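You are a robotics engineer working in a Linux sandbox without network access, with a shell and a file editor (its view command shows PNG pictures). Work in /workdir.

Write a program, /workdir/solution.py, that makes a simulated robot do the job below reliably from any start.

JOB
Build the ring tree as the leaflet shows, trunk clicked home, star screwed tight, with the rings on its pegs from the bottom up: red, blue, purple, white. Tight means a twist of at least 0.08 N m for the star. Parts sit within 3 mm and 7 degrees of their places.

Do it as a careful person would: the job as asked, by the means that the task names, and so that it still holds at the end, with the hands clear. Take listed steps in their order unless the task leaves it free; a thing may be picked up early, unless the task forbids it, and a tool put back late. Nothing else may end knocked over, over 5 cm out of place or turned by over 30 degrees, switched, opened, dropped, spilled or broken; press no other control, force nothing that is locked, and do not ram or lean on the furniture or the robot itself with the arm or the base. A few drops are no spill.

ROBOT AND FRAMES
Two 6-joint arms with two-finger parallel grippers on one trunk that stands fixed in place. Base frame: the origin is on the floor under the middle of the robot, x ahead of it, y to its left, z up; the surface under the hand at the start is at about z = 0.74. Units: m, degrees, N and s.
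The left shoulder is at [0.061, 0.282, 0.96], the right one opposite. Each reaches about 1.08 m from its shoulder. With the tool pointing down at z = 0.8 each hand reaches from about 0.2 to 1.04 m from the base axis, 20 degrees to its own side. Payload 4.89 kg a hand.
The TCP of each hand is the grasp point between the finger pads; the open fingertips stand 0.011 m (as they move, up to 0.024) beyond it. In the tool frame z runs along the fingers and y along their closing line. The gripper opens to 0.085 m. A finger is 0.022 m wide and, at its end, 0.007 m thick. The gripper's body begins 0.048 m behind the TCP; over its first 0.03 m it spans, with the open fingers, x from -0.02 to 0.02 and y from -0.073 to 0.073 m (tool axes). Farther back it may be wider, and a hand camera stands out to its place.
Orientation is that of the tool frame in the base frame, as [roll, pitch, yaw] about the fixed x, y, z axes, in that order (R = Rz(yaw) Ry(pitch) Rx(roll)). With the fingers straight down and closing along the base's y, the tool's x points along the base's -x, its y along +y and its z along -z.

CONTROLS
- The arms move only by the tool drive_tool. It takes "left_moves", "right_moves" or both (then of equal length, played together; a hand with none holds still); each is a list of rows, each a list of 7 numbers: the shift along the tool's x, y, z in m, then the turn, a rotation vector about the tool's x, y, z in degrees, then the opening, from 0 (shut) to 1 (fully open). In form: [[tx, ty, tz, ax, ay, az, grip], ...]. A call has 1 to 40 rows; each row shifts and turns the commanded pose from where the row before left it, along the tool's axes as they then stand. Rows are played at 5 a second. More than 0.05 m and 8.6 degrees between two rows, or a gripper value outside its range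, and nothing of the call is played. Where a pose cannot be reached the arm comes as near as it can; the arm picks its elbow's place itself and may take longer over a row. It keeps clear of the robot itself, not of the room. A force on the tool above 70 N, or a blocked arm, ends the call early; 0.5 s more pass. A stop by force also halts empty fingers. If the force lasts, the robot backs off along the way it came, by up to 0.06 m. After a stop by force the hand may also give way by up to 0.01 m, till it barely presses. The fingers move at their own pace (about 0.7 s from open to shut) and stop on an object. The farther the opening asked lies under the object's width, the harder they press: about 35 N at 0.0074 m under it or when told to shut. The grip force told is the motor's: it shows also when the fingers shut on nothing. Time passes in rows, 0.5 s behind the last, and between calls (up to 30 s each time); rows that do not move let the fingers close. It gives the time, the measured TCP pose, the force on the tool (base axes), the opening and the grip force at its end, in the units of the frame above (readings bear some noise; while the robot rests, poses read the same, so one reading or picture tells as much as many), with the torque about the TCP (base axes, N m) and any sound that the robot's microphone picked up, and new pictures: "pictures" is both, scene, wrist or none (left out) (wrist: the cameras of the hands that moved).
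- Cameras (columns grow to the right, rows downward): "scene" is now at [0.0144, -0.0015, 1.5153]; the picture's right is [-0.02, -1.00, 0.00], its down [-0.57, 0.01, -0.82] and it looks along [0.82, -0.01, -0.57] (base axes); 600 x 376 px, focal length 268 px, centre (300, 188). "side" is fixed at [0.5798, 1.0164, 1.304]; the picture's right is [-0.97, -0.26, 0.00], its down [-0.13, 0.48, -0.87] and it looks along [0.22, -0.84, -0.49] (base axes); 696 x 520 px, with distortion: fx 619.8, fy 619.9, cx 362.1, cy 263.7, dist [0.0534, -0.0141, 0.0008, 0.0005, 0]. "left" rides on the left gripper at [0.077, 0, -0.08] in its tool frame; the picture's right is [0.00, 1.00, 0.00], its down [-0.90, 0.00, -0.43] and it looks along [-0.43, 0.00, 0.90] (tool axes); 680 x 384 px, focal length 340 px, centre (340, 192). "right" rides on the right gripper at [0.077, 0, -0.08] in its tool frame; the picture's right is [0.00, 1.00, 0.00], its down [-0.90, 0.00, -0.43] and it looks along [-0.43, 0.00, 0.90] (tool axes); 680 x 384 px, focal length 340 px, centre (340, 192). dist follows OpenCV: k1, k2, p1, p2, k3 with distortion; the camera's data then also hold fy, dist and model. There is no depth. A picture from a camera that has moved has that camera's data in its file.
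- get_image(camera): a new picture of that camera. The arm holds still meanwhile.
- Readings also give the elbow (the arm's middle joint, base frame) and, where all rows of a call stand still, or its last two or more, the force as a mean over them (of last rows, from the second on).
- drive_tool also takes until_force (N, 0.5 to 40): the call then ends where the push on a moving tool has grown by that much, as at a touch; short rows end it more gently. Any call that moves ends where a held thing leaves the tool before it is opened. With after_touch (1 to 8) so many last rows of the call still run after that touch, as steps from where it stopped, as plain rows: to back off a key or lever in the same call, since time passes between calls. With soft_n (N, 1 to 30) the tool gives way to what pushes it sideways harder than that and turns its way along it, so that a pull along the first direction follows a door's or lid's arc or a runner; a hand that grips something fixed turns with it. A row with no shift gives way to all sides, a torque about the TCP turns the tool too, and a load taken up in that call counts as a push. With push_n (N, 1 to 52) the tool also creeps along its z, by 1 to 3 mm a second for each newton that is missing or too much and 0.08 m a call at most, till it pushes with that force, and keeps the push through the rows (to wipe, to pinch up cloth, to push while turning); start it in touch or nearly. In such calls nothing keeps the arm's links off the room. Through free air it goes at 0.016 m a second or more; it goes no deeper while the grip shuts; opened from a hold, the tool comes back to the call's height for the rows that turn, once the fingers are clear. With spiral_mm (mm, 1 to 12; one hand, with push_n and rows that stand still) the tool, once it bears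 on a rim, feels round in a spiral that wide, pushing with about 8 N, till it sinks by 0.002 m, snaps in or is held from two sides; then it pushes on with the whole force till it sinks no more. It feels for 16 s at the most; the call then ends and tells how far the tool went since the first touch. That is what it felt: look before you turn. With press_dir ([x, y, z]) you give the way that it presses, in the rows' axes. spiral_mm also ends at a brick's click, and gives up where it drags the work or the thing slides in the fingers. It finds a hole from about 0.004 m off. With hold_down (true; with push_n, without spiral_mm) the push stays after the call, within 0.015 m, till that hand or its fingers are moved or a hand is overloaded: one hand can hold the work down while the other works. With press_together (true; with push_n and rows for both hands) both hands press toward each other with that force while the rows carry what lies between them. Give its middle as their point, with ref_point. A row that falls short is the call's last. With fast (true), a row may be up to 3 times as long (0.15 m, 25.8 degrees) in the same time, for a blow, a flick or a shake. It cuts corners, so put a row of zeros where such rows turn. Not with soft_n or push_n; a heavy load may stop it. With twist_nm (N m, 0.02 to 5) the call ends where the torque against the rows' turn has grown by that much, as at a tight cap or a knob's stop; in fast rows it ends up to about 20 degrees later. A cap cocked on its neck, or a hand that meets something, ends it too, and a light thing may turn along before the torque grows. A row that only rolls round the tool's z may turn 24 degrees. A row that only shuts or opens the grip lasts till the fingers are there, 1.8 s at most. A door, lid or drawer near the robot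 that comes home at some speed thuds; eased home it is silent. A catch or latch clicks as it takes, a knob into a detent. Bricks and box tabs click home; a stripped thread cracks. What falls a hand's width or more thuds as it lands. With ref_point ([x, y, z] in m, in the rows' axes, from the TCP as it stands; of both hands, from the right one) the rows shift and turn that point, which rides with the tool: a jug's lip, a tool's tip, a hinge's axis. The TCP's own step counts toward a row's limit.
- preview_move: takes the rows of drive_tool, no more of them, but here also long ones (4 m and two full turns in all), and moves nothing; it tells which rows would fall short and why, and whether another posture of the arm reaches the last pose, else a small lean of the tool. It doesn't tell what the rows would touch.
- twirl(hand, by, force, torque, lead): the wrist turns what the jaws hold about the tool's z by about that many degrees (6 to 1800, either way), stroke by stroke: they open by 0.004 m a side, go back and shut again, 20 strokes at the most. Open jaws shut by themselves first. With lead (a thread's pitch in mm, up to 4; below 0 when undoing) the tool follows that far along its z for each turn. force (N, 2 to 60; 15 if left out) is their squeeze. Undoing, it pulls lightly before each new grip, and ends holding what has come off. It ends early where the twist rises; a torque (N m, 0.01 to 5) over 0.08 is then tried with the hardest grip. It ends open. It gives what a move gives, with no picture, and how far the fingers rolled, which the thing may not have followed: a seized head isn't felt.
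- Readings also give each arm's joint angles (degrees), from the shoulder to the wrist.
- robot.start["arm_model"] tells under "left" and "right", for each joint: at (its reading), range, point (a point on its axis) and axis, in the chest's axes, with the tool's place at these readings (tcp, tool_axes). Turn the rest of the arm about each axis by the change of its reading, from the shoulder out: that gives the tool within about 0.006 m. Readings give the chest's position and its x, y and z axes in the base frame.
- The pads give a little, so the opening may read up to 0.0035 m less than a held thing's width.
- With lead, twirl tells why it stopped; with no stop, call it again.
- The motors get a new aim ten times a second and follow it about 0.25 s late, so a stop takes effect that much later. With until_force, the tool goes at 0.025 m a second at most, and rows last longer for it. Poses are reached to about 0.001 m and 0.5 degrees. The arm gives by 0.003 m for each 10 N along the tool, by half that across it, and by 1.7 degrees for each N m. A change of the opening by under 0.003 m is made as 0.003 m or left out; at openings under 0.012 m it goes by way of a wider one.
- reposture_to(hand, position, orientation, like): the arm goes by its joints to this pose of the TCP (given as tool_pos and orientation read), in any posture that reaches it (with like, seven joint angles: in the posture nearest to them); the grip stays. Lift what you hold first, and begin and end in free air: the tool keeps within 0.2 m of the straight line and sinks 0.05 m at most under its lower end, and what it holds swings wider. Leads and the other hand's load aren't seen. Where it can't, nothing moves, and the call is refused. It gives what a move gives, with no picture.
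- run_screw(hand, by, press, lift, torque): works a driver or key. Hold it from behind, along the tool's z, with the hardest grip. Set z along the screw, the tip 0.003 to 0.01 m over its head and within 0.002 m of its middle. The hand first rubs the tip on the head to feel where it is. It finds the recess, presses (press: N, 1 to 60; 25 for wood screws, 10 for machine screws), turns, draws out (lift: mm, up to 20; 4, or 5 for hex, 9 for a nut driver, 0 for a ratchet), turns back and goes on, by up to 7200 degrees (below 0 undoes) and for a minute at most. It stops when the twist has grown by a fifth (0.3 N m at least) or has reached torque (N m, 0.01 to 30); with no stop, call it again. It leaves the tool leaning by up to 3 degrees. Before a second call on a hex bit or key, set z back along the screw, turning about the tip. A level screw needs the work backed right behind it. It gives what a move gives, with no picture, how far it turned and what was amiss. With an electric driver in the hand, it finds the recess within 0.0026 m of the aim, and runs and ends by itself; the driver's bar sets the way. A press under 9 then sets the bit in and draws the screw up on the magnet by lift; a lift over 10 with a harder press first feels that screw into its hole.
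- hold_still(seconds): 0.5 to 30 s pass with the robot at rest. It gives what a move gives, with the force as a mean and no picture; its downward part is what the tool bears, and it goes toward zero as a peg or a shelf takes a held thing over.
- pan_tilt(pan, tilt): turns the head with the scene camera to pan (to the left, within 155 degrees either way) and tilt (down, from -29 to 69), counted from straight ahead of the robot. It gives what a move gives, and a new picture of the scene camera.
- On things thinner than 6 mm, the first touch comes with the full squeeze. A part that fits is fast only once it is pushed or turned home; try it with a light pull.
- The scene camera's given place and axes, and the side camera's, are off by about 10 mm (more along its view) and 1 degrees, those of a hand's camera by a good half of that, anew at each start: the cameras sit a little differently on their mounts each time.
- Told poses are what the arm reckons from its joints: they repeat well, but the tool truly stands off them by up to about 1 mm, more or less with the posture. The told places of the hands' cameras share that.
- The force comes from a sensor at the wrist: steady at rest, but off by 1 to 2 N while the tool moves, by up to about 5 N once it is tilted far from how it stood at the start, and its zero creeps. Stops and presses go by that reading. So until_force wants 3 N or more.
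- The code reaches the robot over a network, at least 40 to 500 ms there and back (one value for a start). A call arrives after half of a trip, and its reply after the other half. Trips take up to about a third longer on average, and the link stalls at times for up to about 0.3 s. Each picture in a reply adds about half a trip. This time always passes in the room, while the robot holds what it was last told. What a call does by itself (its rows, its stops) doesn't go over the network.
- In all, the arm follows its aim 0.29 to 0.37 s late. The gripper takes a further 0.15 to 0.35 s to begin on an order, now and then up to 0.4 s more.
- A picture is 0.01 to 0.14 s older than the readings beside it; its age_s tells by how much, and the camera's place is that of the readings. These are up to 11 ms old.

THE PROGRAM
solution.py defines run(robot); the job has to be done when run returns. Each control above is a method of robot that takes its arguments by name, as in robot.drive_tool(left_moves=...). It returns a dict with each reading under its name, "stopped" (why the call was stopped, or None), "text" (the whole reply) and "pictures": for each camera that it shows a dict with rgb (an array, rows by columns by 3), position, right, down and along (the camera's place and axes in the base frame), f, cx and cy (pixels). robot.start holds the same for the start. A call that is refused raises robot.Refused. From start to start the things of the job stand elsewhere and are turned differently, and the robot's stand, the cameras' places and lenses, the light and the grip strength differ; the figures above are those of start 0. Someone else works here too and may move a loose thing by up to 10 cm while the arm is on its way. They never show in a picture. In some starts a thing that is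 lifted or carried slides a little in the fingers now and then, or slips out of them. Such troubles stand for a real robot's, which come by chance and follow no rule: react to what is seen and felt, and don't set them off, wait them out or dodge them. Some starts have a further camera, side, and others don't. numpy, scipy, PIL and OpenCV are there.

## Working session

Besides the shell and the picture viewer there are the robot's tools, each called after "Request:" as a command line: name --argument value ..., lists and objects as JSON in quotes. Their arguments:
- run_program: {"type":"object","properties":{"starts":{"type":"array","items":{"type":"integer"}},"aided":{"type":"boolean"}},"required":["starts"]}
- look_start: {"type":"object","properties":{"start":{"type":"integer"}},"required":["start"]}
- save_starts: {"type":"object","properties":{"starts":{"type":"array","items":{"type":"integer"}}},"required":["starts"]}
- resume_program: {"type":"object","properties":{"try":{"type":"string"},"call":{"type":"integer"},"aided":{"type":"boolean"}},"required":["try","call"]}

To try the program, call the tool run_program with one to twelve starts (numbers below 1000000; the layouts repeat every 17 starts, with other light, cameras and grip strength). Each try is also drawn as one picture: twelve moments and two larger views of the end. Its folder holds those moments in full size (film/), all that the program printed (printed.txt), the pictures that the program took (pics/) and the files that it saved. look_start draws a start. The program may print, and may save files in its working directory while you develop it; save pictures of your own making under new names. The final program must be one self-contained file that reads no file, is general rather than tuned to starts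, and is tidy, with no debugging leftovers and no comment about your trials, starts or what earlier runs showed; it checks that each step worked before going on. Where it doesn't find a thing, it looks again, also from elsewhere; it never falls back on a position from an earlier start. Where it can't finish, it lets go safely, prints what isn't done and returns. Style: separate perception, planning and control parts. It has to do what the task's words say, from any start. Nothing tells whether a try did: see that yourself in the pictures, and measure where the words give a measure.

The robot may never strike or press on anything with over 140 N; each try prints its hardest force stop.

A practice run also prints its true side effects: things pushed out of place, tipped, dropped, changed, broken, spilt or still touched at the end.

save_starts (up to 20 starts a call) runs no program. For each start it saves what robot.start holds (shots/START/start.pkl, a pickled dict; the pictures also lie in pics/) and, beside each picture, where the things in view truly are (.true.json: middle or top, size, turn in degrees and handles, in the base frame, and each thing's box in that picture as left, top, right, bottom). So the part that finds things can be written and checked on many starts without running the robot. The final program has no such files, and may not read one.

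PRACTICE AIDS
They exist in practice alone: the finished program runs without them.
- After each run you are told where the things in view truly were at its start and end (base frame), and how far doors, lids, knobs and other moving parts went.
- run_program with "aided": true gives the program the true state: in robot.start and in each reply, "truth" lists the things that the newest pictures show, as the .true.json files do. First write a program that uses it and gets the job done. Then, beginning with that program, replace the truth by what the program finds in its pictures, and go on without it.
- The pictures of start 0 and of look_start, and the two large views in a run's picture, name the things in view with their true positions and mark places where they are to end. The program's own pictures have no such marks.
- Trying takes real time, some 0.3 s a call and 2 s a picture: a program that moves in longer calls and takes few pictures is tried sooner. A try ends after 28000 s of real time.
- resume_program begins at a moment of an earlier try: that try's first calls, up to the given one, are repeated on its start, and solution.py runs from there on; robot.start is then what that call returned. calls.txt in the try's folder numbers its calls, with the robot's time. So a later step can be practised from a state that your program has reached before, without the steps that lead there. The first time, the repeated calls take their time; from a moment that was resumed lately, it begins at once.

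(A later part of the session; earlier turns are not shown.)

```bash
cd /workdir; cat src/p1_geometry.py src/p3_planning.py
```

```text
"""Builds the ring tree with two arms.

Parts of this file:
  1. Geometry and the shapes of the kit and of the hand.
  2. Perception: fits those shapes to the pictures of the hands' cameras.
  3. Planning: reach, clearance, grasps and paths.
  4. Control: the arms' moves.
  5. The job, step by step as on the leaflet.

Lengths are in metres, angles in degrees, poses are 4 x 4 matrices in the base frame.
"""
import heapq
import itertools
import math
from dataclasses import dataclass, field
from functools import cached_property, lru_cache

import cv2
import numpy as np
from scipy.optimize import least_squares, linear_sum_assignment
from scipy.spatial import ConvexHull, cKDTree
from scipy.spatial.transform import Rotation

# ======================================================================================
# 1. Geometry and shapes
# ======================================================================================

UP = np.array([0.0, 0.0, 1.0])
TABLE_Z = 0.74
ROOM_Y = (-0.56, 0.85)
LEAFLET_WIDTH, LEAFLET_LEAN = 0.42, 20.0


def shift(x=0.0, y=0.0, z=0.0):
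    pose = np.eye(4)
    pose[:3, 3] = x, y, z
    return pose


def turn(axis, degrees):
    i, j = {"x": (1, 2), "y": (2, 0), "z": (0, 1)}[axis]
    c, s = math.cos(math.radians(degrees)), math.sin(math.radians(degrees))
    pose = np.eye(4)
    pose[i, i], pose[i, j], pose[j, i], pose[j, j] = c, -s, s, c
    return pose


def make_pose(position, rotation):
    pose = shift(*position)
    pose[:3, :3] = rotation
    return pose


def twist(step):
    """The pose for a shift (step[:3]) and a rotation vector in radians (step[3:])."""
    return make_pose(step[:3], Rotation.from_rotvec(step[3:]).as_matrix())


def inverse(pose):
    return make_pose(-pose[:3, :3].T @ pose[:3, 3], pose[:3, :3].T)


def apply(pose, points):
    return np.asarray(points) @ pose[:3, :3].T + pose[:3, 3]


def unit(vector):
    return vector / np.linalg.norm(vector)


def raised(pose, height):
    return shift(z=height) @ pose


def distance(a, b):
    return float(np.linalg.norm(a[:3, 3] - b[:3, 3]))


def angle_between(a, b):
    cosine = (np.sum(a[:3, :3] * b[:3, :3]) - 1) / 2
    return math.degrees(math.acos(min(1.0, max(-1.0, cosine))))


def bearing(vector):
    return math.degrees(math.atan2(vector[1], vector[0]))


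def lean(pose):
    """The angle between a pose's z axis and the vertical."""
    return math.degrees(math.acos(min(1.0, max(-1.0, pose[2, 2]))))


def aim(azimuth, tilt, roll=0.0):
    """A tool that points down, tilted toward the azimuth; with roll 0 its camera is on the low side."""
    return turn("z", azimuth) @ turn("y", 180 - tilt) @ turn("z", roll)


def thinned(points, spacing):
    """One of the points for each cell of a grid."""
    cells = np.round(points / spacing).astype(np.int64) @ (1 << 40, 1 << 20, 1)
    return points[np.unique(cells, return_index=True)[1]]


class Shape:
    """A surface made of lofts: triangles for what it hides, edge samples for its outline."""

    def __init__(self, *lofts):
        triangles, paints, edges, skin = [], [], [], []
        for rings, band_paints in lofts:
            rings = np.array(rings)
            following = np.roll(rings, -1, axis=1)
            normals = np.cross(following[1:] - rings[:-1], rings[1:] - following[:-1])
            normals /= np.linalg.norm(normals, axis=2, keepdims=True)
            closed = np.allclose(rings[0], rings[-1])
            for i, j in np.ndindex(normals.shape[:2]):
                a, b, c, d = rings[i, j], following[i, j], following[i + 1, j], rings[i + 1, j]
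                for triangle in ((a, b, c), (a, c, d)):
                    if np.linalg.norm(np.cross(triangle[1] - a, triangle[2] - a)) > 1e-10:
                        triangles.append(triangle)
                        paints.append(band_paints[i])
                for near, far in zip(self._across(a, d, b, c), self._across(b, c, a, d)):
                    skin += list(self._across(near, far, near, far))
                edges += [(p, d - a, normals[i, j - 1], normals[i, j], False) for p in self._along(a, d)]
                if i > 0 or closed:
                    seam = band_paints[i - 1] != band_paints[i]
                    edges += [(p, b - a, normals[i - 1, j], normals[i, j], seam) for p in self._along(a, b)]
        self.triangles, self.paints = np.array(triangles), np.array(paints)
        self.points, tangents, self.normal_a, self.normal_b, seams = map(np.array, zip(*edges))
        self.tangents = tangents / np.linalg.norm(tangents, axis=1, keepdims=True)
        self.creases = seams | (np.sum(self.normal_a * self.normal_b, axis=1) < 0.5)
        skin = np.array(skin)
        self.skin = thinned(skin, 0.004)
        self.low, self.high = skin.min(axis=0), skin.max(axis=0)

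    @staticmethod
    def _along(a, b):
        length = np.linalg.norm(b - a)
        count = max(1, round(length / 0.003)) if length > 0.0012 else 0
        return [a + (b - a) * (k + 0.5) / count for k in range(count)]

    @staticmethod
    def _across(a, b, c, d):
        """Points from a to b, as many as the longer of the edges ab and cd needs."""
        return np.linspace(a, b, 1 + math.ceil(max(np.linalg.norm(b - a), np.linalg.norm(d - c)) / 0.005))


def circle(sides):
    angles = np.arange(sides) * 2 * math.pi / sides
    return np.c_[np.cos(angles), np.sin(angles)]


SQUARE = np.array([(1.0, -1.0), (1.0, 1.0), (-1.0, 1.0), (-1.0, -1.0)])


def loft(section, profile, paint, pose=np.eye(4)):
    """Scales a section to each (size, height) of the profile; paint is one name, or one for each band."""
    rings = [apply(pose, np.c_[section * size, np.full(len(section), height)]) for size, height in profile]
    return rings, [paint] * (len(profile) - 1) if isinstance(paint, str) else paint


def cuboid(low, high, paint):
    middle, half = (np.array(high) + low) / 2, (np.array(high) - low) / 2
    profile = [(0, -half[2]), (1, -half[2]), (1, half[2]), (0, half[2])]
    return loft(SQUARE * half[:2], profile, paint, shift(*middle))


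# The kit. Each part's origin is the middle of its underside, with z along the trunk.
SOCKET_FLOOR, SOCKET_TOP = 0.018, 0.050
TRUNK_LENGTH, STUD_LENGTH = 0.222, 0.012
BEAD_HEIGHT, PLATE_HEIGHT, PEG_TOP = 0.026, 0.012, 0.034
PEG_INSET = 0.022
BOUGH_LENGTHS = {"longest bough": 0.24, "long bough": 0.20, "medium bough": 0.16, "short bough": 0.12,
                 "top bough": 0.072}
RING_COLOURS = ("red", "blue", "purple", "white")
STAR_MIDDLE = 0.0384


def peg_offsets(kind):
    reach = BOUGH_LENGTHS[kind] / 2 - PEG_INSET
    return () if kind == "top bough" else (reach, -reach)


def bough_shape(kind):
    end, half, hole, top = BOUGH_LENGTHS[kind] / 2, 0.015, 0.0077, PLATE_HEIGHT - 0.0005
    rim = np.array([(end - 0.012, -half), (end, 0), (end - 0.012, half)])
    bore = np.array([(hole, -hole), (hole, 0), (hole, hole)])
    rings = [np.c_[np.vstack([side, -side]), np.full(6, height)]
             for side, height in ((bore, 0), (rim, 0), (rim, top), (bore, top), (bore, 0))]
    peg = [(0, top), (0.0082, top), (0.0081, 0.019), (0.003, PEG_TOP - 0.0005), (0, PEG_TOP - 0.0005)]
    return Shape((rings, ["green"] * 4), *[loft(circle(20), peg, "gold", shift(x)) for x in peg_offsets(kind)])


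def star_shape():
    section = (circle(10) * np.tile([0.0265, 0.0122], 5)[:, None]) @ turn("z", 90)[:2, :2].T
    plate = [(0, -0.0044), (1, -0.0044), (1, 0.0044), (0, 0.0044)]
    hub = [(0, 0), (0.0135, 0), (0.0135, 0.0141), (0.004, 0.028), (0, 0.028)]
    return Shape(loft(circle(28), hub, "gold"), loft(section, plate, "gold", shift(z=STAR_MIDDLE) @ turn("x", 90)))


@lru_cache(maxsize=None)
def shape_of(kind):
    if kind == "base":
        disc = [(0, 0), (0.0697, 0), (0.0697, 0.0157), (0.0677, 0.0177), (0, 0.0177)]
        block = [(0, 0.0177), (0.024, 0.0177), (0.024, 0.0493), (0.009, 0.0493), (0.0075, 0.048),
                 (0.0075, SOCKET_FLOOR), (0, SOCKET_FLOOR)]
        return Shape(loft(circle(64), disc, "brown"), loft(SQUARE, block, ["red"] * 4 + ["plain"] * 2))
    if kind == "trunk":
        top = TRUNK_LENGTH
        wood = [(0, 0), (0.0055, 0), (0.007, 0.0015), (0.007, top - 0.0015), (0.0055, top), (0, top)]
        stud = [(0, top), (0.0027, top), (0.0027, top + STUD_LENGTH), (0, top + STUD_LENGTH)]
        return Shape(loft(SQUARE, wood, "wood"), loft(circle(12), stud, "plain"))
    if kind == "bead":
        profile = [(0.0104, 0), (0.016, 0), (0.016, 0.0253), (0.0104, 0.0253), (0.0104, 0)]
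        return Shape(loft(circle(32), profile, "wood"))
    if kind == "ring":
        profile = [(0.0096, 0), (0.0117, 0), (0.0117, 0.0085), (0.0111, 0.01), (0.0096, 0.0097), (0.0096, 0)]
        return Shape(loft(circle(32), profile, ["gold", "band", "gold", "gold", "gold"]))
    return star_shape() if kind == "star" else bough_shape(kind)


def symmetries(kind):
    """The turns about its own z that leave a part looking the same."""
    count = {"base": 4, "trunk": 4, "bead": 24, "ring": 24}.get(kind, 2)
    return [turn("z", 360 * k / count) for k in range(count)]


def lying(kind):
    """How a loose part rests on the table, from a frame on the table under its middle."""
    if kind == "trunk":
        return shift(-TRUNK_LENGTH / 2, 0, 0.007) @ turn("y", 90)
    if kind == "star":
        return shift(-0.03, 0, 0.0149) @ turn("y", 98.7) @ turn("z", 90)
    return np.eye(4)


def on_table(x, y, yaw=0.0):
    return shift(x, y, TABLE_Z) @ turn("z", yaw)


@dataclass(eq=False)
class Part:
    kind: str
    pose: np.ndarray
    score: float = 0.0
    colour_votes: np.ndarray = field(default_factory=lambda: np.zeros(len(RING_COLOURS)))
    colour: str = ""

    @property
    def name(self):
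        return f"{self.colour} {self.kind}".strip()

    @property
    def shape(self):
        return shape_of(self.kind)

    @property
    def middle(self):
        return apply(self.pose, (self.shape.low + self.shape.high) / 2)

    @property
    def skin(self):
        return apply(self.pose, self.shape.skin)


# The hand, in the tool frame.
FULL_OPENING = 0.0852
PAD_HALF_WIDTH, PAD_THICKNESS, PAD_LENGTH = 0.011, 0.007, 0.0375
NOMINAL_MOUNT = shift(0.0767, 0, -0.08) @ turn("y", -25.5) @ turn("z", 90)


def fingertip(opening):
    """How far the fingertips stand beyond the TCP; they swing on links 0.0571 long."""
    return 0.0245 - 0.0571 + math.sqrt(0.0571 ** 2 - (opening / 2 - 0.006) ** 2)


def finger_boxes(opening):
    """The pads first, then the finger backs and links, each as (low corner, high corner)."""
    inner, tip = opening / 2, fingertip(opening)
    one_side = [((-PAD_HALF_WIDTH, inner, tip - PAD_LENGTH), (PAD_HALF_WIDTH, inner + PAD_THICKNESS, tip)),
                ((-0.008, inner + PAD_THICKNESS, tip - PAD_LENGTH), (0.008, inner + 0.014, tip - 0.006)),
                ((-0.018, inner, tip - 0.055), (0.018, inner + 0.033, tip - PAD_LENGTH)),
                ((-0.018, min(inner, 0.02), -0.095), (0.018, 0.064 + opening / 8, tip - 0.055))]
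    boxes = []
    for low, high in one_side:
        boxes += [(low, high), ((low[0], -high[1], low[2]), (high[0], -low[1], high[2]))]
    return boxes


BODY_BOXES = [((-0.02, -0.042, -0.10), (0.02, 0.042, -0.048)),
              ((-0.056, -0.018, -0.122), (-0.028, 0.018, -0.083)),
              ((0.036, -0.006, -0.126), (0.07, 0.006, -0.098)),
              ((0.065, -0.014, -0.115), (0.094, 0.014, -0.080)),
              ((0.09, -0.014, -0.11), (0.101, 0.014, -0.092))]


@lru_cache(maxsize=None)
def hand_shape(opening):
    return Shape(*[cuboid(low, high, "hand") for low, high in finger_boxes(opening) + BODY_BOXES[:1]])


# ======================================================================================
# 3. Planning
# ======================================================================================

# ---- the arms

SIDES = {"left": 1, "right": -1}
UPPER_ARM, FOREARM, WRIST_OFFSET, WRIST_DROP, HAND_LENGTH = 0.425, 0.392, 0.134, 0.1, 0.242
JOINTS_LOW = np.array([-100, -60, 16, -55, 22, -168])
JOINTS_HIGH = np.array([100, 100, 155, 262, 158, 168])
LINK_RADII = np.array([0.06, 0.06, 0.048, 0.045, 0.045, 0.042])


def arm_origin(side):
    return np.array([0.06, 0.42 * SIDES[side], 0.96])


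def arm_at(side, joints):
    """The tool's pose for these joint angles, and the two ends of each link."""
    sign = SIDES[side]
    swing, shoulder, elbow, pitch, yaw, roll = np.radians(joints)
    ahead = np.array([math.cos(swing), -sign * math.sin(swing), 0])
    inward = sign * np.array([ahead[1], -ahead[0], 0])
    slope = shoulder + elbow - pitch
    drop = math.cos(slope) * ahead - math.sin(slope) * UP
    fingers = (-math.sin(slope) * ahead - math.cos(slope) * UP) * math.sin(yaw) + inward * math.cos(yaw)
    x_axis = -drop * math.cos(roll) + sign * np.cross(fingers, drop) * math.sin(roll)
    origin = arm_origin(side)
    at_elbow = origin + UPPER_ARM * (math.sin(shoulder) * ahead + math.cos(shoulder) * UP)
    wrist_1 = at_elbow + FOREARM * (math.sin(shoulder + elbow) * ahead + math.cos(shoulder + elbow) * UP)
    wrist_2 = wrist_1 + WRIST_OFFSET * inward
    wrist_3 = wrist_2 + WRIST_DROP * drop
    links = [(origin + 0.138 * inward, at_elbow + 0.138 * inward), (at_elbow + 0.16 * inward, at_elbow - 0.02 * inward),
             (at_elbow, wrist_1), (wrist_1 - 0.03 * inward, wrist_2), (wrist_2 - 0.03 * drop, wrist_3),
             (wrist_3 - 0.03 * fingers, wrist_3 + 0.11 * fingers)]
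    tool = make_pose(wrist_3 + HAND_LENGTH * fingers, np.c_[x_axis, np.cross(fingers, x_axis), fingers])
    return tool, np.array(links)


def joints_for(side, tool, leeway=0.0):
    """The joint angles that bring the tool there, or None. Leeway lets them come nearer to their limits."""
    sign, fingers = SIDES[side], tool[:3, 2]
    reach = tool[:3, 3] - HAND_LENGTH * fingers - arm_origin(side)
    heading = math.atan2(reach[1], reach[0]) + sign * math.asin(min(1.0, WRIST_OFFSET / math.hypot(*reach[:2])))
    ahead = np.array([math.cos(heading), math.sin(heading), 0])
    slope = math.atan2(-fingers @ ahead, -fingers[2])
    drop = math.cos(slope) * ahead - math.sin(slope) * UP
    out, up = (reach - WRIST_DROP * drop) @ ahead, reach[2] - WRIST_DROP * drop[2]
    cosine = (out ** 2 + up ** 2 - UPPER_ARM ** 2 - FOREARM ** 2) / (2 * UPPER_ARM * FOREARM)
    if abs(cosine) > 1:
        return None
    elbow = math.acos(cosine)
    shoulder = math.atan2(out, up) - math.atan2(FOREARM * math.sin(elbow), UPPER_ARM + FOREARM * cosine)
    yaw = math.acos(min(1.0, max(-1.0, sign * (fingers[0] * ahead[1] - fingers[1] * ahead[0]))))
    roll = math.atan2(-sign * tool[:3, 1] @ drop, -tool[:3, 0] @ drop)
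    joints = np.degrees([-sign * heading, shoulder, elbow, shoulder + elbow - slope, yaw, roll])
    return joints if np.all((joints > JOINTS_LOW - leeway) & (joints < JOINTS_HIGH + leeway)) else None


def strain(joints):
    """A cost for postures near a stretched elbow, a straight wrist or the end of the roll."""
    return float(ramp(joints[2], 40, 16) + ramp(abs(joints[4] - 90), 40, 68) + ramp(abs(joints[5]), 130, 168)
                 + abs(joints[5]) / 600)


def between(start, end, share):
    """A pose on the straight line from start to end."""
    swing = Rotation.from_matrix(start[:3, :3].T @ end[:3, :3]).as_rotvec()
    return make_pose(start[:3, 3] + share * (end[:3, 3] - start[:3, 3]),
                     start[:3, :3] @ Rotation.from_rotvec(share * swing).as_matrix())


# ---- clearance

TIGHT, ROOMY, AMPLE = 0.003, 0.012, 0.03
LEEWAY = 6.0
FINGER_BOXES = 4


@lru_cache(maxsize=None)
def hand_boxes(opening):
    """Middles, half sizes and corners of the boxes that make up the hand."""
    boxes = np.array(finger_boxes(opening) + BODY_BOXES)
    corners = np.concatenate([list(itertools.product(*box.T)) for box in boxes])
    return boxes.mean(axis=1), (boxes[:, 1] - boxes[:, 0]) / 2, corners


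def gap_to_hand(points, opening, first_box=0):
    """The least distance from points in the tool frame to the hand."""
    middles, halves, corners = hand_boxes(round(opening, 3))
    points = points[np.all((points > corners.min(axis=0) - AMPLE) & (points < corners.max(axis=0) + AMPLE), axis=1)]
    outside = np.maximum(np.abs(points[:, None] - middles[first_box:]) - halves[first_box:], 0)
    return math.sqrt(np.einsum("ijk,ijk->ij", outside, outside).min(initial=AMPLE ** 2))


def gap_to_links(points, radii, links, link_radii):
    along = links[:, 1] - links[:, 0]
    offsets = points[:, None] - links[:, 0]
    shares = np.clip(np.einsum("ijk,jk->ij", offsets, along) / np.sum(along ** 2, axis=1), 0, 1)
    gaps = np.linalg.norm(offsets - shares[..., None] * along, axis=2) - link_radii - np.reshape(radii, (-1, 1))
    return gaps.min(initial=AMPLE)


class Space:
    """The room that one arm has, among the parts, the table, the leaflet and the other arm."""

    def __init__(self, side, points, leaflet, other_joints=None, floor=TABLE_Z):
        self.side, self.floor = side, floor
        self.to_leaflet = inverse(leaflet @ turn("y", LEAFLET_LEAN))
        self.points = np.concatenate([points, np.zeros((1, 3))])
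        self.index = cKDTree(self.points)
        self.coarse = thinned(self.points, 0.012)
        self.other, self.other_radii = np.zeros((0, 3)), np.zeros(0)
        if other_joints is not None:
            links, radii = self._with_hand(*arm_at(other_side(side), other_joints))
            shares = np.linspace(0, 1, 9)[:, None, None]
            self.other = (links[:, 0] + shares * (links[:, 1] - links[:, 0])).reshape(-1, 3)
            self.other_radii = np.tile(radii, len(shares)) + 0.015

    @staticmethod
    def _with_hand(tool, links):
        hand = apply(tool, [(0.02, 0, -0.09), (0, 0, -0.05)])
        return np.concatenate([links, hand[None]]), np.r_[LINK_RADII, 0.085]

    def _gap_to_room(self, points, radii=0.0):
        """The gap to the walls and to the leaflet, which leans back behind the parts."""
        local = apply(self.to_leaflet, points)
        leaflet = np.maximum(-local[:, 0], np.abs(local[:, 1]) - LEAFLET_WIDTH / 2 - 0.025) - 0.004
        return np.min(np.minimum(leaflet, np.minimum(points[:, 1] - ROOM_Y[0], ROOM_Y[1] - points[:, 1])) - radii)

    def gap(self, joints, opening, load=None, low=False):
        """The least gap round the arm, the hand and its load (points in the tool frame), up to AMPLE.

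        With low, the fingers may come down to the table.
        """
        tool, links = arm_at(self.side, joints)
        corners = apply(tool, hand_boxes(round(opening, 3))[2])
        ends, radii = links[2:].reshape(-1, 3), np.repeat(LINK_RADII[2:], 2)
        near = self.points[self.index.query_ball_point(apply(tool, (0.02, 0, -0.05)), 0.15)]
        gaps = [gap_to_hand(apply(inverse(tool), near), opening),
                gap_to_links(self.coarse, 0.006, links[2:], LINK_RADII[2:]),
                gap_to_links(self.other, self.other_radii, *self._with_hand(tool, links)),
                self._gap_to_room(corners), self._gap_to_room(ends, radii),
                np.min(ends[:, 2] - radii) - self.floor - 0.01,
                corners[8 * FINGER_BOXES:, 2].min() - self.floor - 0.003,
                AMPLE if low and corners[:, 2].min() > self.floor + 0.0005 else corners[:, 2].min() - self.floor]
        if load is not None:
            points = apply(tool, load)
            gaps += [self.index.query(points, distance_upper_bound=AMPLE + 0.002)[0].min() - 0.002,
                     points[:, 2].min() - self.floor, self._gap_to_room(points),
                     np.min(np.linalg.norm(points[::8, None] - self.other, axis=2) - self.other_radii, initial=AMPLE),
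                     gap_to_links(points, 0.0, links[:5], LINK_RADII[:5])]
        return float(min(gaps))

    def gap_at(self, tool, opening, load=None, leeway=0.0):
        joints = joints_for(self.side, tool, leeway)
        return -1.0 if joints is None else self.gap(joints, opening, load)

    def gap_along(self, start, end, opening, leeway=0.0):
        """The least gap on a straight line; negative where the arm can't follow it."""
        least, previous = AMPLE, None
        for share in np.linspace(0, 1, 2 + int(distance(start, end) / 0.012)):
            joints = joints_for(self.side, between(start, end, share), leeway)
            if joints is None or (previous is not None and np.abs(joints - previous).max() > 30):
                return -1.0
            least, previous = min(least, self.gap(joints, opening, low=True)), joints
            if least < TIGHT:
                break
        return least

    def way_out(self, tool, opening, leeway=0.0, length=0.07):
        """A free pose in a straight line up or back from the tool's, and the gap on the way; or None."""
        for direction in (UP, UP - tool[:3, 2], -tool[:3, 2]):
            end = shift(*(length * direction / np.linalg.norm(direction))) @ tool
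            if self.gap_at(end, opening, leeway=leeway) >= ROOMY:
                gap = self.gap_along(tool, end, opening, leeway)
                if gap >= TIGHT:
                    return end, gap
        return None

    # ---- routes through free air

    def _travel(self, a, b):
        """About how far the fastest point of the hand goes between two postures."""
        return float(np.linalg.norm(np.radians(a - b) * (0.8, 0.8, 0.5, 0.3, 0.3, 0.15)))

    def _passable(self, a, b, opening, load, needed):
        count = 2 + int(self._travel(a, b) / 0.015)
        shares = sorted(np.arange(1, count) / count, key=lambda share: abs(share - 0.5))
        return all(self.gap(a + share * (b - a), opening, load) >= needed for share in shares[::3] + shares)

    def _waypoints(self, start, goal, tries):
        """Postures to route by: over and short of both ends, then scattered ones between them."""
        ends = [arm_at(self.side, joints)[0] for joints in (start, goal)]
        ends.append(arm_at(self.side, (start + goal) / 2)[0])
        inward = [unit((arm_origin(self.side) - tool[:3, 3]) * (1, 1, 0)) for tool in ends]
        moves = [(0.05, 0), (0.12, 0.02), (0.2, 0.05), (0.3, 0.08), (0.03, 0.1), (0.15, 0.18), (0.3, 0.22)]
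        poses = [shift(*(up * UP + back * toward)) @ tool for tool, toward in zip(ends, inward) for up, back in moves]
        nodes = [joints for joints in (joints_for(self.side, pose) for pose in poses) if joints is not None]
        scatter = np.random.default_rng(tries)
        for _ in range(tries):
            joints = start + scatter.random(6) * (goal - start) + scatter.normal((0, -15, 0, 0, 0, 0), 18)
            nodes.append(np.clip(joints, JOINTS_LOW, JOINTS_HIGH))
        return nodes

    def route(self, start, goal, opening, load=None):
        """The postures to pass, in straight lines of the joints, from start to goal; or None."""
        needed = min(0.02, 0.8 * self.gap(start, opening, load), 0.8 * self.gap(goal, opening, load))
        for tries in (0, 60):
            nodes = [start, goal] + [joints for joints in self._waypoints(start, goal, tries)
                                     if self.gap(joints, opening, load) >= 0.02]
            queue, came_from = [(0.0, 0.0, 0, 0)], {}
            while queue and 1 not in came_from:
                _, cost, node, parent = heapq.heappop(queue)
                if node in came_from or not self._passable(nodes[parent], nodes[node], opening, load, needed):
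                    continue
                came_from[node] = parent
                for following in set(range(len(nodes))) - set(came_from):
                    further = cost + self._travel(nodes[node], nodes[following]) + 0.05
                    heapq.heappush(queue, (further + self._travel(nodes[following], goal), further, following, node))
            if 1 in came_from:
                path = [1]
                while path[-1] != 0:
                    path.append(came_from[path[-1]])
                return [nodes[node] for node in reversed(path)]
        return None


def other_side(side):
    return "right" if side == "left" else "left"


def viewpoints(space, mount, target, reach, slants, azimuths):
    """Tool poses from which the camera sees the target from that far, slanted from the vertical; easiest first."""
    options = []
    for slant, azimuth, roll in itertools.product(slants, azimuths, (0, 180)):
        camera = shift(*target) @ aim(azimuth, slant, roll) @ turn("z", 90) @ shift(z=-reach)
        tool = camera @ inverse(mount)
        joints = joints_for(space.side, tool)
        if joints is not None and space.gap(joints, FULL_OPENING) >= AMPLE - 1e-6:
            options.append((strain(joints) + abs(180 - lean(tool)) / 90 + 0.1 * slants.index(slant), tool))
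    return [tool for _, tool in sorted(options, key=lambda option: option[0])]
```

```bash
cd /workdir; cat src/p4_grasps.py src/p5_control.py
```

```text
# ---- grasps

@dataclass(eq=False)
class Grasp:
    pose: np.ndarray
    width: float
    cost: float
    opening: float


def pinch(width, bottom, top, tilt, roll=0, cost=0.0, frame=np.eye(4)):
    """A grasp on a frame's z axis between two heights, with the tool tilted toward its x."""
    tool, tip = aim(0, tilt, roll), fingertip(width)
    pad = apply(tool, [(x, 0, tip - back) for x in np.linspace(-PAD_HALF_WIDTH, PAD_HALF_WIDTH, 12)
                       for back in np.linspace(0, PAD_LENGTH, 20)])
    height = bottom - pad[:, 2].min()
    pose = frame @ shift(-pad[pad[:, 2] + height <= top, 0].mean(), 0, height) @ tool
    return Grasp(pose, width, cost + abs(tilt) / 60 + roll / 900, min(FULL_OPENING, width + 0.018))


def bough_grasps(kind):
    """Across the plate, or else by a peg to draw a far bough nearer."""
    options = [pinch(0.03, 0.002, PLATE_HEIGHT, tilt, roll, offset / 0.07, shift(-offset))
               for offset in (0, 0.012, 0.025, 0.04, 0.055) if offset < BOUGH_LENGTHS[kind] / 2 - 0.02
               for tilt, roll in ((0, 0), (15, 0), (28, 0), (40, 0), (0, 180), (20, 180), (40, 180))]
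    return options + [pinch(0.0164, 0.013, 0.02, 40, roll, 4.0, shift(x) @ turn("z", azimuth))
                      for x in peg_offsets(kind)[:1] for azimuth in range(0, 360, 20) for roll in (0, 180)]


def trunk_grasps():
    """Across the trunk, with the tool square to it or pointing toward its foot."""
    return [pinch(0.014, 0.002, 0.014, tilt, roll, abs(along - 0.11) / 0.1 - tilt / 45 + 1,
                  inverse(lying("trunk")) @ shift(along - TRUNK_LENGTH / 2) @ turn("z", 180))
            for along in (0.11, 0.14, 0.17, 0.195) for tilt in (0, 22, 45) for roll in (0, 180)]


def star_grasps():
    """By its sides, to stand it up; and by its faces, from above, to screw it on."""
    sideways = [pinch(0.031, 0.002, 0.014, tilt, roll, 0.5, shift(0, 0.002) @ turn("z", -90))
                for tilt in (45, 52) for roll in (0, 180)]
    return sideways + [pinch(0.0088, 0.031, 0.06, 0)]


@lru_cache(maxsize=None)
def grasps_of(kind):
    """The ways to hold a part, with the tool's pose in the part's frame; the easiest first."""
    if kind == "base":
        options = [pinch(0.048, 0.023, SOCKET_TOP, tilt, roll) for tilt in (0, 20, 35, 48) for roll in (0, 180)]
    elif kind == "bead":
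        options = [pinch(0.032, 0.006, BEAD_HEIGHT, tilt, roll) for tilt in (0, 22, 40, 47) for roll in (0, 180)]
    elif kind == "ring":
        options = [pinch(0.0232, 0.002, 0.0095, tilt, roll) for tilt in (0, 15, 28, 42) for roll in (0, 180)]
    else:
        options = {"trunk": trunk_grasps, "star": star_grasps}.get(kind, lambda: bough_grasps(kind))()
    skin = shape_of(kind).skin
    return sorted((grasp for grasp in options
                   if gap_to_hand(apply(inverse(grasp.pose), skin), grasp.opening, FINGER_BOXES) > 0.005),
                  key=lambda grasp: grasp.cost)


# ---- moving a part to a seat

HOVER, STAGING = 0.012, 0.05


@dataclass(eq=False)
class Seat:
    """Where a part is to go: onto a host, which it first meets at the height entry, or onto the table."""
    place: np.ndarray
    turns: list
    entry: float = 0.0
    host: Part = None

    @property
    def pose(self):
        return self.place if self.host is None else self.host.pose @ self.place


@dataclass(eq=False)
class Plan:
    side: str
    part: Part
    grasp: Grasp
    twin: np.ndarray
    approach: np.ndarray
    seat: Seat
    turned: np.ndarray
    cost: float


def crowding(gap):
    return 1.5 * float(ramp(gap, 0.008, TIGHT))


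def best_option(options, rate):
    """The cheapest of (cost, option), once rate has added its cost to each; rate gives None for a bad one."""
    best = None
    for cost, option in sorted(options, key=lambda entry: entry[0]):
        if best and best[0] <= cost:
            break
        rated = rate(option)
        if rated and (best is None or cost + rated[0] < best[0]):
            best = (cost + rated[0], option, *rated[1:])
    return best


def plan_pick(space, part, grasp):
    """The best way to close this grasp on a part: (cost, its twin turn, the pose to approach from), or None."""
    postures = [(joints_for(space.side, part.pose @ twin @ grasp.pose), twin) for twin in symmetries(part.kind)]

    def rate(twin):
        tool = part.pose @ twin @ grasp.pose
        way = tool[2, 2] < 0 and space.way_out(tool, grasp.opening)
        return way and (crowding(way[1]), way[0])

    return best_option([(strain(joints), twin) for joints, twin in postures if joints is not None], rate)


def plan_place(space, seat, grasp):
    """The best way to lower a part held with this grasp onto its seat: (cost, the part's pose there), or None."""
    options = []
    for placed in (seat.pose @ turned for turned in seat.turns):
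        ends = [joints_for(space.side, raised(placed @ grasp.pose, height)) for height in (0, seat.entry + STAGING)]
        if all(joints is not None for joints in ends):
            options.append((max(map(strain, ends)), placed))

    def rate(placed):
        tool = placed @ grasp.pose
        gap = space.gap_along(tool, raised(tool, seat.entry + STAGING), grasp.opening)
        return gap >= TIGHT and space.way_out(tool, grasp.opening) and (crowding(gap),)

    return best_option(options, rate)


class Planner:
    """Plans for a given scene: the parts, the leaflet and the table's free area."""

    def __init__(self, parts, leaflet, area):
        self.parts, self.leaflet, self.area = parts, leaflet, area

    def space(self, side, without=None, seat=None, other_joints=None):
        """The room for an arm, leaving out a part that it holds and what lies right under its seat."""
        points = np.concatenate([part.skin for part in self.parts if part is not without])
        if seat is not None:
            local = apply(inverse(seat.pose), points)
            points = points[(local[:, 2] > 0.001) | (np.linalg.norm(local[:, :2], axis=1) > 0.035)]
        return Space(side, points, self.leaflet, parked(other_side(side)) if other_joints is None else other_joints)

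    def picks(self, part, grasps=None):
        """Every way to pick a part up, as (cost, (side, grasp, twin, approach))."""
        for side in SIDES:
            space = self.space(side)
            for grasp in grasps or grasps_of(part.kind):
                pick = plan_pick(space, part, grasp)
                if pick:
                    yield grasp.cost + pick[0], (side, grasp, *pick[1:])

    def direct(self, part, seat, picks):
        """The best plan that takes a part to its seat with one of these picks, or None."""
        spaces = {side: self.space(side, part, seat) for side in {pick[0] for _, pick in picks}}
        best = best_option(picks, lambda pick: plan_place(spaces[pick[0]], seat, pick[1]))
        if best is None:
            return None
        cost, (side, grasp, twin, approach), placed = best
        return Plan(side, part, grasp, twin, approach, seat, inverse(seat.pose) @ placed, cost)

    def free_spots(self, part, margin):
        """Places on the table with that much room round their middle, and how much more there is."""
        others = np.concatenate([other.skin[:, :2] for other in self.parts if other is not part])
        low, high = self.area.min_bound, self.area.max_bound
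        spots = np.mgrid[low[0]:high[0]:0.015, low[1]:high[1]:0.015].reshape(2, -1).T
        inside = -(spots @ self.area.equations[:, :2].T + self.area.equations[:, 2]).max(axis=1)
        room = np.minimum(cKDTree(others).query(spots)[0], inside + 0.02) - margin
        return spots[room > 0], room[room > 0]

    def changed(self, part, pose):
        """This scene with a part moved, and the part as it then is."""
        moved = Part(part.kind, pose, colour=part.colour)
        return Planner([moved if other is part else other for other in self.parts], self.leaflet, self.area), moved


def parked(side):
    return joints_for(side, shift(0.40, 0.40 * SIDES[side], 1.10) @ aim(0, 0))


def seat_for(kind, host, level=0):
    """A part's seat on the base, on the trunk at a level, or on a bough's peg (level 0 or 1)."""
    if kind == "trunk":
        return Seat(shift(z=SOCKET_FLOOR), symmetries(kind), SOCKET_TOP - SOCKET_FLOOR, host)
    if kind == "ring":
        peg = shift(peg_offsets(host.kind)[level], 0, PLATE_HEIGHT)
        return Seat(peg, symmetries(kind), PEG_TOP - PLATE_HEIGHT, host)
    height = SOCKET_TOP - SOCKET_FLOOR + level * (BEAD_HEIGHT + PLATE_HEIGHT) + BEAD_HEIGHT * (kind in BOUGH_LENGTHS)
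    place = shift(z=height) @ turn("z", 90 * level)
    return Seat(place, symmetries("bead" if kind == "star" else kind), TRUNK_LENGTH + STUD_LENGTH - height, host)


# ======================================================================================
# 4. Control
# ======================================================================================

class Trouble(Exception):
    """A step didn't work out."""


class Hand:
    """Moves one arm, and keeps track of where it was told to be."""

    MOST_ROWS = 40

    def __init__(self, robot, side):
        self.robot, self.side = robot, side
        self.reply = robot.start
        self.pose = self.measured_pose
        self.opening = self.width
        self.mount = NOMINAL_MOUNT

    @property
    def measured_pose(self):
        rotation = Rotation.from_euler("xyz", self.reply[self.side + "_orientation"], degrees=True)
        return make_pose(self.reply[self.side + "_tool_pos"], rotation.as_matrix())

    @property
    def width(self):
        return self.reply[self.side + "_width"]

    @property
    def force(self):
        return np.array(self.reply[self.side + "_ft_force"])

    @property
    def joints(self):
        return np.delete(self.reply[self.side + "_joint angles"], 2)

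    def _play(self, poses, **options):
        """Drives the tool through the poses, one to a row; tells why it was stopped, if it was."""
        for first in range(0, len(poses), self.MOST_ROWS):
            rows = []
            for pose in poses[first:first + self.MOST_ROWS]:
                step, self.pose = inverse(self.pose) @ pose, pose
                swing = Rotation.from_matrix(step[:3, :3]).as_rotvec(degrees=True)
                rows.append([*map(float, step[:3, 3]), *map(float, swing), min(1.0, self.opening / FULL_OPENING)])
            self.reply = self.robot.drive_tool(**{self.side + "_moves": rows}, **options)
            stopped = self.reply["stopped"]
            if not stopped and distance(self.pose, self.measured_pose) > 0.02:
                stopped = "the arm fell short"
            if stopped or "push_n" in options or "soft_n" in options:
                self.pose = self.measured_pose
            if stopped:
                return stopped
        return None

    @staticmethod
    def _eased(pose_at, stride):
        """Poses along a curve that start and end gently, with no row longer than the stride."""
        for count in itertools.count(1):
            poses = [pose_at(share * share * (3 - 2 * share)) for share in np.linspace(0, 1, count + 1)]
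            if count > 2 and all(distance(a, b) < stride and angle_between(a, b) < 8 for a, b in zip(poses, poses[1:])):
                return poses[1:]

    def travel(self, postures, stride=0.045):
        """Passes through the postures in free air."""
        poses = []
        for a, b in zip(postures, postures[1:]):
            poses += self._eased(lambda share: arm_at(self.side, a + share * (b - a))[0], stride)
        return self._play(poses + poses[-1:])

    def slide(self, goal, stride=0.02):
        """Goes in a straight line through free air."""
        start = self.pose
        return self._play(self._eased(lambda share: between(start, goal, share), stride) + [goal])

    def feel(self, goal, force, slow=0.0, **options):
        """Goes in a straight line until it meets that much force, at a crawl over the last stretch."""
        length = max(distance(self.pose, goal), 1e-4)
        slow = min(slow, length)
        marks = np.r_[np.linspace(0, length - slow, 1 + math.ceil((length - slow) / 0.01))[1:],
                      np.linspace(length - slow, length, 1 + math.ceil(slow / 0.0012))[1:]]
        return self._play([between(self.pose, goal, mark / length) for mark in marks], until_force=force, **options)

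    def press(self, force, seconds=1.0, **options):
        """Pushes straight down with that force."""
        down = [float(value) for value in -self.pose[2, :3]]
        return self._play([self.pose] * round(5 * seconds), push_n=force, press_dir=down, **options)

    def grip(self, opening):
        self.opening = max(0.0, opening)
        return self._play([self.pose] * 2)

    def twirl(self, degrees, **options):
        self.reply = self.robot.twirl(hand=self.side, by=degrees, **options)
        self.pose, self.opening = self.measured_pose, self.width
        return self.reply

    def look(self):
        picture = self.robot.get_image(camera=self.side)["pictures"][self.side]
        return View(picture, self.width, self.mount)

    def go_by(self, view, goal):
        """The pose to command so that the tool, which the view showed at rest, truly gets to the goal."""
        return goal @ inverse(view.tool) @ self.pose
```

```bash
cd /workdir; cat src/p6_job.py dev_log.py dev_e1.py build.sh show.py
```

```text
# ======================================================================================
# 5. The job
# ======================================================================================

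KIT = {"base": 1, "trunk": 1, "bead": 5, "ring": 8, "star": 1, **dict.fromkeys(BOUGH_LENGTHS, 1)}
SURVEY = {"left": [(0.66, 0.5, 30), (0.89, 0.5, 42), (0.89, 0.24, 42), (0.66, 0.24, 30)],
          "right": [(0.66, 0.02, 30), (0.89, 0.02, 42), (0.89, -0.24, 42), (0.66, -0.24, 30)]}


@dataclass
class Load:
    """A part in a hand, and its pose in the tool frame."""
    hand: Hand
    part: Part
    grasp: Grasp
    pose: np.ndarray

    @property
    def points(self):
        return apply(self.pose, thinned(self.part.shape.skin, 0.006))

    @property
    def held(self):
        return self.grasp.width - 0.005 < self.hand.width < self.grasp.width + 0.003


class Bench:
    """The two hands, what is known of the parts, and the moves that keep that knowledge fresh."""

    def __init__(self, robot):
        self.hands = {side: Hand(robot, side) for side in SIDES}
        self.loose, self.tree = [], []
        self.leaflet, self.area = on_table(0.96, 0.2), None
        self.load = None

    @property
    def planner(self):
        return Planner(self.tree + self.loose, self.leaflet, self.area)

    def things(self, without=None):
        return as_things(part for part in self.tree + self.loose if part is not without)

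    def space(self, hand, seat=None):
        other = self.hands[other_side(hand.side)]
        return self.planner.space(hand.side, self.load and self.load.part, seat, other.joints)

    # ---- getting about

    def go(self, hand, goal, space=None):
        """Takes a hand through free air to a pose."""
        joints = joints_for(hand.side, goal, LEEWAY)
        points = self.load.points if self.load and self.load.hand is hand else None
        start = joints_for(hand.side, hand.pose, 3 * LEEWAY)
        path = joints is not None and (space or self.space(hand)).route(
            hand.joints if start is None else start, joints, max(hand.opening, hand.width), points)
        if not path:
            raise Trouble(f"no free way for the {hand.side} hand")
        self.check(hand.travel(path, 0.045 if points is None else 0.035))

    @staticmethod
    def check(stopped):
        if stopped:
            raise Trouble(f"a move was stopped: {stopped}")

    def park(self, hand):
        if np.abs(hand.joints - parked(hand.side)).max() > 3:
            self.go(hand, arm_at(hand.side, parked(hand.side))[0])

    def use(self, side):
        """The hand on that side, once the other is out of its way."""
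        self.park(self.hands[other_side(side)])
        return self.hands[side]

    def view_of(self, side, target, reach, slants, azimuths, headroom=0.05):
        """A picture of a place, with open fingers; None if that hand can't get one."""
        hand = self.use(side)
        space = self.space(hand)
        space.floor += headroom
        tools = viewpoints(space, hand.mount, target, reach, slants, azimuths)
        if not tools:
            return None
        if hand.opening < FULL_OPENING - 0.002 and space.gap(hand.joints, FULL_OPENING) > TIGHT:
            hand.opening = FULL_OPENING
        self.go(hand, tools[0], space)
        return hand.look()

    # ---- looking the table over

    def overview(self, side, swing=0):
        views = [self.view_of(side, (x, y, TABLE_Z), 0.37, [slant, slant + 10, slant - 10],
                              [swing] if not self.tree else [swing, swing - 30, swing + 30], 0.09)
                 for x, y, slant in SURVEY[side]]
        return [view for view in views if view]

    def calibrate(self, side, views, base):
        """Finds the camera's place on a hand, from the views so far and from two close ones of the base."""
        hand, facing = self.hands[side], bearing(base.middle - arm_origin(side))
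        for slants, swings in (([25, 35, 50, 60], (-30, -15)), ([55, 45], (30, 15))):
            view = self.view_of(side, base.middle, 0.24, slants, [facing + swing for swing in swings])
            views += [view] if view else []
        seen = [(view, found[0].pose) for view in views for found in [sightings(view, ["base"])] if found]
        if seen:
            hand.mount, _ = calibrate_on_base(*zip(*seen))
        for view in views:
            view.mount = hand.mount

    def first_survey(self):
        views = {side: self.overview(side) for side in SIDES}
        for side in SIDES:
            self.hands[side].mount = calibrate_on_fingers(views[side])
        self.take_stock(views["left"] + views["right"])
        if not self.tree:
            raise Trouble("the base isn't in sight")
        self.leaflet = find_leaflet(views["left"] + views["right"], self.loose)
        for side in ("right", "left"):
            self.calibrate(side, views[side], self.tree[0])
        self.take_stock(views["left"] + views["right"])
        self.area = ConvexHull(np.concatenate([part.skin[:, :2] for part in self.tree + self.loose]))

    def take_stock(self, views):
        parts = find_parts(views, KIT)
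        self.tree = [part for part in parts if part.kind == "base"]
        self.loose = [part for part in parts if part.kind != "base"]
        name_colours([part for part in parts if part.kind == "ring"], RING_COLOURS * 2)

    # ---- picking up

    def pick(self, plan):
        hand, part, grasp = self.use(plan.side), plan.part, plan.grasp
        hand.opening = grasp.opening
        self.go(hand, plan.approach)
        view = hand.look()
        fit = locate(view, part.kind, part.pose, 0.008, (0,), self.things(part))
        if not fit.good:
            raise Trouble(f"the {part.name} isn't where it was")
        part.pose = fit.pose
        above = hand.pose
        self.check(hand.feel(hand.go_by(view, part.pose @ plan.twin @ grasp.pose), 6))
        hand.grip(grasp.width - 0.01)
        view = hand.look()
        fit = refine([view], alone(part.kind), part.pose, np.minimum(resting(part.kind), 0.01), self.things(part))
        self.load = Load(hand, part, grasp, inverse(view.tool) @ fit.pose @ plan.twin)
        if not self.load.held:
            raise Trouble(f"the {part.name} isn't in the hand")
        self.check(hand.slide(above))

    # ---- putting down

    def look_at_load(self):
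        """Takes a picture and finds the held part in it."""
        load = self.load
        view = load.hand.look()
        if not load.held:
            raise Trouble(f"the {load.part.name} slipped out")
        fit = follow_load(view, load.part.kind, view.tool @ load.pose, self.things(load.part))
        if fit.good:
            load.pose = inverse(view.tool) @ fit.pose
        view.carried = [(load.part.shape, view.tool @ load.pose)]
        return view

    def look_at_tree(self, views, host):
        others = as_things(part for part in self.loose if not self.load or part is not self.load.part)
        fit = follow_tree(views, self.tree, others)
        if not fit.good:
            raise Trouble("the tree isn't where it was")
        change = fit.pose @ inverse(self.tree[0].pose)
        for part in self.tree:
            part.pose = change @ part.pose
        if host is not self.tree[0]:
            host.pose = follow_host(views, host, others + as_things(part for part in self.tree if part is not host)).pose

    def line_up(self, seat, turned):
        """Brings the held part right over its seat; gives the last view."""
        load, hand = self.load, self.load.hand

        def over_seat(height):
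            return seat.pose @ turned @ shift(z=0) if height is None else \
                seat.pose @ shift(z=seat.entry + height) @ turned @ inverse(load.pose)

        self.go(hand, over_seat(STAGING))
        views = []
        for _ in range(4):
            views.append(self.look_at_load())
            if seat.host:
                self.look_at_tree(views[:1] + views[1:][-1:], seat.host)
            goal = over_seat(HOVER)
            if distance(views[-1].tool @ load.pose, goal @ load.pose) < 0.0009 and angle_between(views[-1].tool, goal) < 0.8:
                break
            self.check(hand.slide(hand.go_by(views[-1], goal), 0.012))
            if not seat.host:
                return views[-1]
        return views[-1]

    def lower(self, seat, turned, view, force=8):
        """Lowers the held part onto its seat; tells how far it stays short of it."""
        load, hand = self.load, self.load.hand
        along = seat.pose[:3, 2]
        goal = hand.go_by(view, seat.pose @ turned @ inverse(load.pose)) if seat.host else \
            shift(*(-HOVER * along)) @ hand.pose
        hand.feel(shift(*(-0.001 * along)) @ goal, force, 0.005)
        return float((hand.pose[:3, 3] - goal[:3, 3]) @ along)

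    def release(self, pose):
        """Lets the held part go at that pose and draws the hand back."""
        load, hand = self.load, self.load.hand
        space = self.space(hand, Seat(pose, []))
        hand.grip(load.grasp.opening)
        load.part.pose, self.load = pose, None
        way = self.space(hand, Seat(pose, [])).way_out(hand.pose, hand.opening, LEEWAY) or \
            space.way_out(hand.pose, hand.opening, LEEWAY)
        self.check(hand.slide(way[0] if way else raised(hand.pose, 0.07)))
        return hand.look()


# ---- development hooks
import pickle as _pk, time as _time, traceback as _tb
_LOG = open("log.txt", "w", buffering=1)
_VIEWS, _FITS, _T = [], [], [0.0]
np.set_printoptions(precision=4, suppress=True, linewidth=200)
def say(*a): print("%6.1f" % _T[0], *a, file=_LOG)
def _delta(a, b):
    return "d(mm)=%s r=%s" % (((b[:3, 3] - a[:3, 3]) * 1000).round(1), Rotation.from_matrix(b[:3, :3] @ a[:3, :3].T).as_rotvec(degrees=True).round(1))
_look = Hand.look
def _look2(self):
    v = _look(self); v.number = len(_VIEWS)
    _VIEWS.append({k: x for k, x in v.__dict__.items() if k != "rgb"}); cv2.imwrite("v%03d.png" % v.number, v.rgb[..., ::-1])
    return v
Hand.look = _look2
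_play = Hand._play
def _play2(self, poses, **o):
    goal = poses[-1]; r = _play(self, poses, **o); _T[0] = self.reply["time_s"]
    extra = {k: v for k, v in self.reply.items() if not k.startswith(("left_", "right_", "chest", "head")) and k not in ("time_s", "text", "pictures", "stopped", "truth", "taken") and v}
    if r or o or extra or len(poses) == 2:
        say("   play", self.side[0], len(poses), {k: v for k, v in o.items() if k != "press_dir"}, "stop:", r, "off", ((self.measured_pose - goal)[:3, 3] * 1000).round(1), "F", self.force.round(1), "w", self.width, extra or "")
    return r
Hand._play = _play2
def _wrap_fit(name, pose_of, kinds_of):
    f = globals()[name]
    def g(*a, **k):
        views = a[0] if isinstance(a[0], list) else [a[0]]
        before = pose_of(a).copy(); fit = f(*a, **k)
        if name != "locate" or a[3] == 0.008 and len(a[4]) <= 5 and _T[0] > 0 and _QUIET[0] == 0:
            pieces = kinds_of(a, before)
            say("  ", name, pieces[0][0], "v", [v.number for v in views], "score %.2f share %.2f" % (fit.score, fit.share), _delta(before, fit.pose))
            _FITS.append((name, [(v.number, v.mount) for v in views], pieces, before, fit.pose, fit.score))
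        return fit
    globals()[name] = g
_QUIET = [0]
_sightings = sightings
def sightings(*a, **k):
    _QUIET[0] += 1
    try: return _sightings(*a, **k)
    finally: _QUIET[0] -= 1
_wrap_fit("locate", lambda a: a[2], lambda a, b: [(a[1], np.eye(4))])
_wrap_fit("follow_load", lambda a: a[2], lambda a, b: [(a[1], np.eye(4))])
_wrap_fit("follow_tree", lambda a: a[1][0].pose, lambda a, b: [(p.kind, inverse(b) @ p.pose) for p in a[1]])
_wrap_fit("follow_host", lambda a: a[1].pose, lambda a, b: [(a[1].kind, np.eye(4))])
_pick = Bench.pick
def _pick2(self, plan):
    g = plan.grasp
    say("PICK", plan.part.name, plan.part.middle[:2].round(3), plan.side, "tilt", round(180 - lean(g.pose)), "cam", "low" if g.pose[2, 0] <= 1e-6 else "high", "at", g.pose[:3, 3].round(3), "cost %.1f" % plan.cost, "to", plan.seat.host.kind if plan.seat.host else plan.seat.pose[:2, 3].round(3))
    return _pick(self, plan)
Bench.pick = _pick2
def _save(bench=None):
    _pk.dump((_VIEWS, _FITS), open("fits.pkl", "wb"))
def keep_state(bench, name):
    say("STATE", name)
    _pk.dump(dict(tree=[(p.kind, p.pose, p.colour, p.colour_votes) for p in bench.tree], loose=[(p.kind, p.pose, p.colour, p.colour_votes) for p in bench.loose], leaflet=bench.leaflet, area=bench.area.points, mounts={s: h.mount for s, h in bench.hands.items()}), open(name + ".pkl", "wb"))
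def load_state(bench, path):
    d = _pk.load(open(path, "rb"))
    bench.tree, bench.loose = ([Part(k, p, colour=c, colour_votes=v) for k, p, c, v in d[n]] for n in ("tree", "loose"))
    bench.leaflet, bench.area = d["leaflet"], ConvexHull(d["area"])
    for s, h in bench.hands.items(): h.mount = d["mounts"][s]

def run(robot):
    b = Bench(robot)
    try:
        b.first_survey(); keep_state(b, "s0")
        def put(kind, seat, colour=""):
            P = b.planner
            plans = [P.direct(p, seat, list(P.picks(p))) for p in b.loose if p.kind == kind and p.colour == colour]
            plan = min((p for p in plans if p), key=lambda p: p.cost)
            b.pick(plan); view = b.line_up(seat, plan.turned)
            short = b.lower(seat, plan.turned, view); say("short", round(short, 4))
            hand = b.load.hand
            if kind == "trunk":
                for f in (10, 20, 30, 40):
                    z = hand.measured_pose[2, 3]; hand.press(f, 1.5); say("press", f, round(hand.measured_pose[2, 3] - z, 4), hand.reply["text"][-300:].replace("\n", " | ") if f == 10 or "click" in hand.reply["text"] else "")
                    if "click" in hand.reply["text"]: break
                hand.slide(raised(hand.pose, 0.0005)); b.look_at_load()
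            v = b.release(seat.pose @ plan.turned)
            b.loose.remove(plan.part); b.tree.append(plan.part)
            b.look_at_tree([v], plan.part)
            return plan.part
        trunk = put("trunk", seat_for("trunk", b.tree[0])); keep_state(b, "s1")
        put("bead", seat_for("bead", trunk, 0))
        bough = put("longest bough", seat_for("longest bough", trunk, 0))
        put("ring", seat_for("ring", bough, 0), "red")
        put("ring", seat_for("ring", bough, 1), "red"); keep_state(b, "s2")
    except Exception:
        say(_tb.format_exc())
    _save()
#!/bin/bash
cd /workdir; cat src/p*.py > core.py; cat core.py "$@" > solution.py; python3 -m pyflakes solution.py 2>/dev/null; python3 -c "import ast;ast.parse(open('solution.py').read())"
"""show.py RUN first last [scale] : overlays of the logged fits"""
import sys,pickle
from core import *
from dbg import *; from montage import montage
def views(d):
    V,F=pickle.load(open(d+'/fits.pkl','rb'))
    def get(n,mount=None):
        v=View.__new__(View); v.__dict__.update(V[n]); v.rgb=cv2.imread(f'{d}/v{n:03d}.png')[...,::-1].copy(); v.carried=[]
        if mount is not None: v.mount=mount
        return v
    return get,F,len(V)
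if __name__=='__main__':
    get,F,N=views(sys.argv[1]); ids=eval(sys.argv[2]); S=float(sys.argv[3]) if len(sys.argv)>3 else 1; out=[]
    for n in ids:
        if n>=N: continue
        last={}
        for name,vs,pieces,before,pose,score in F:
            if vs[-1][0]==n and name!='follow_host': last[name]=(vs[-1][1],pieces,pose,score)
        v=get(n); o=[]
        for name,(m,pieces,pose,score) in last.items():
            v.mount=m; o.append(Outline(v,[(shape_of(k),p) for k,p in pieces],pose))
        out.append(overlay(v,o,S,text=f'{n} '+' '.join(f'{k[-4:]}={x[3]:.2f}' for k,x in last.items())))
    montage(out,int(sys.argv[4]) if len(sys.argv)>4 else 3,'v/a.png')
```

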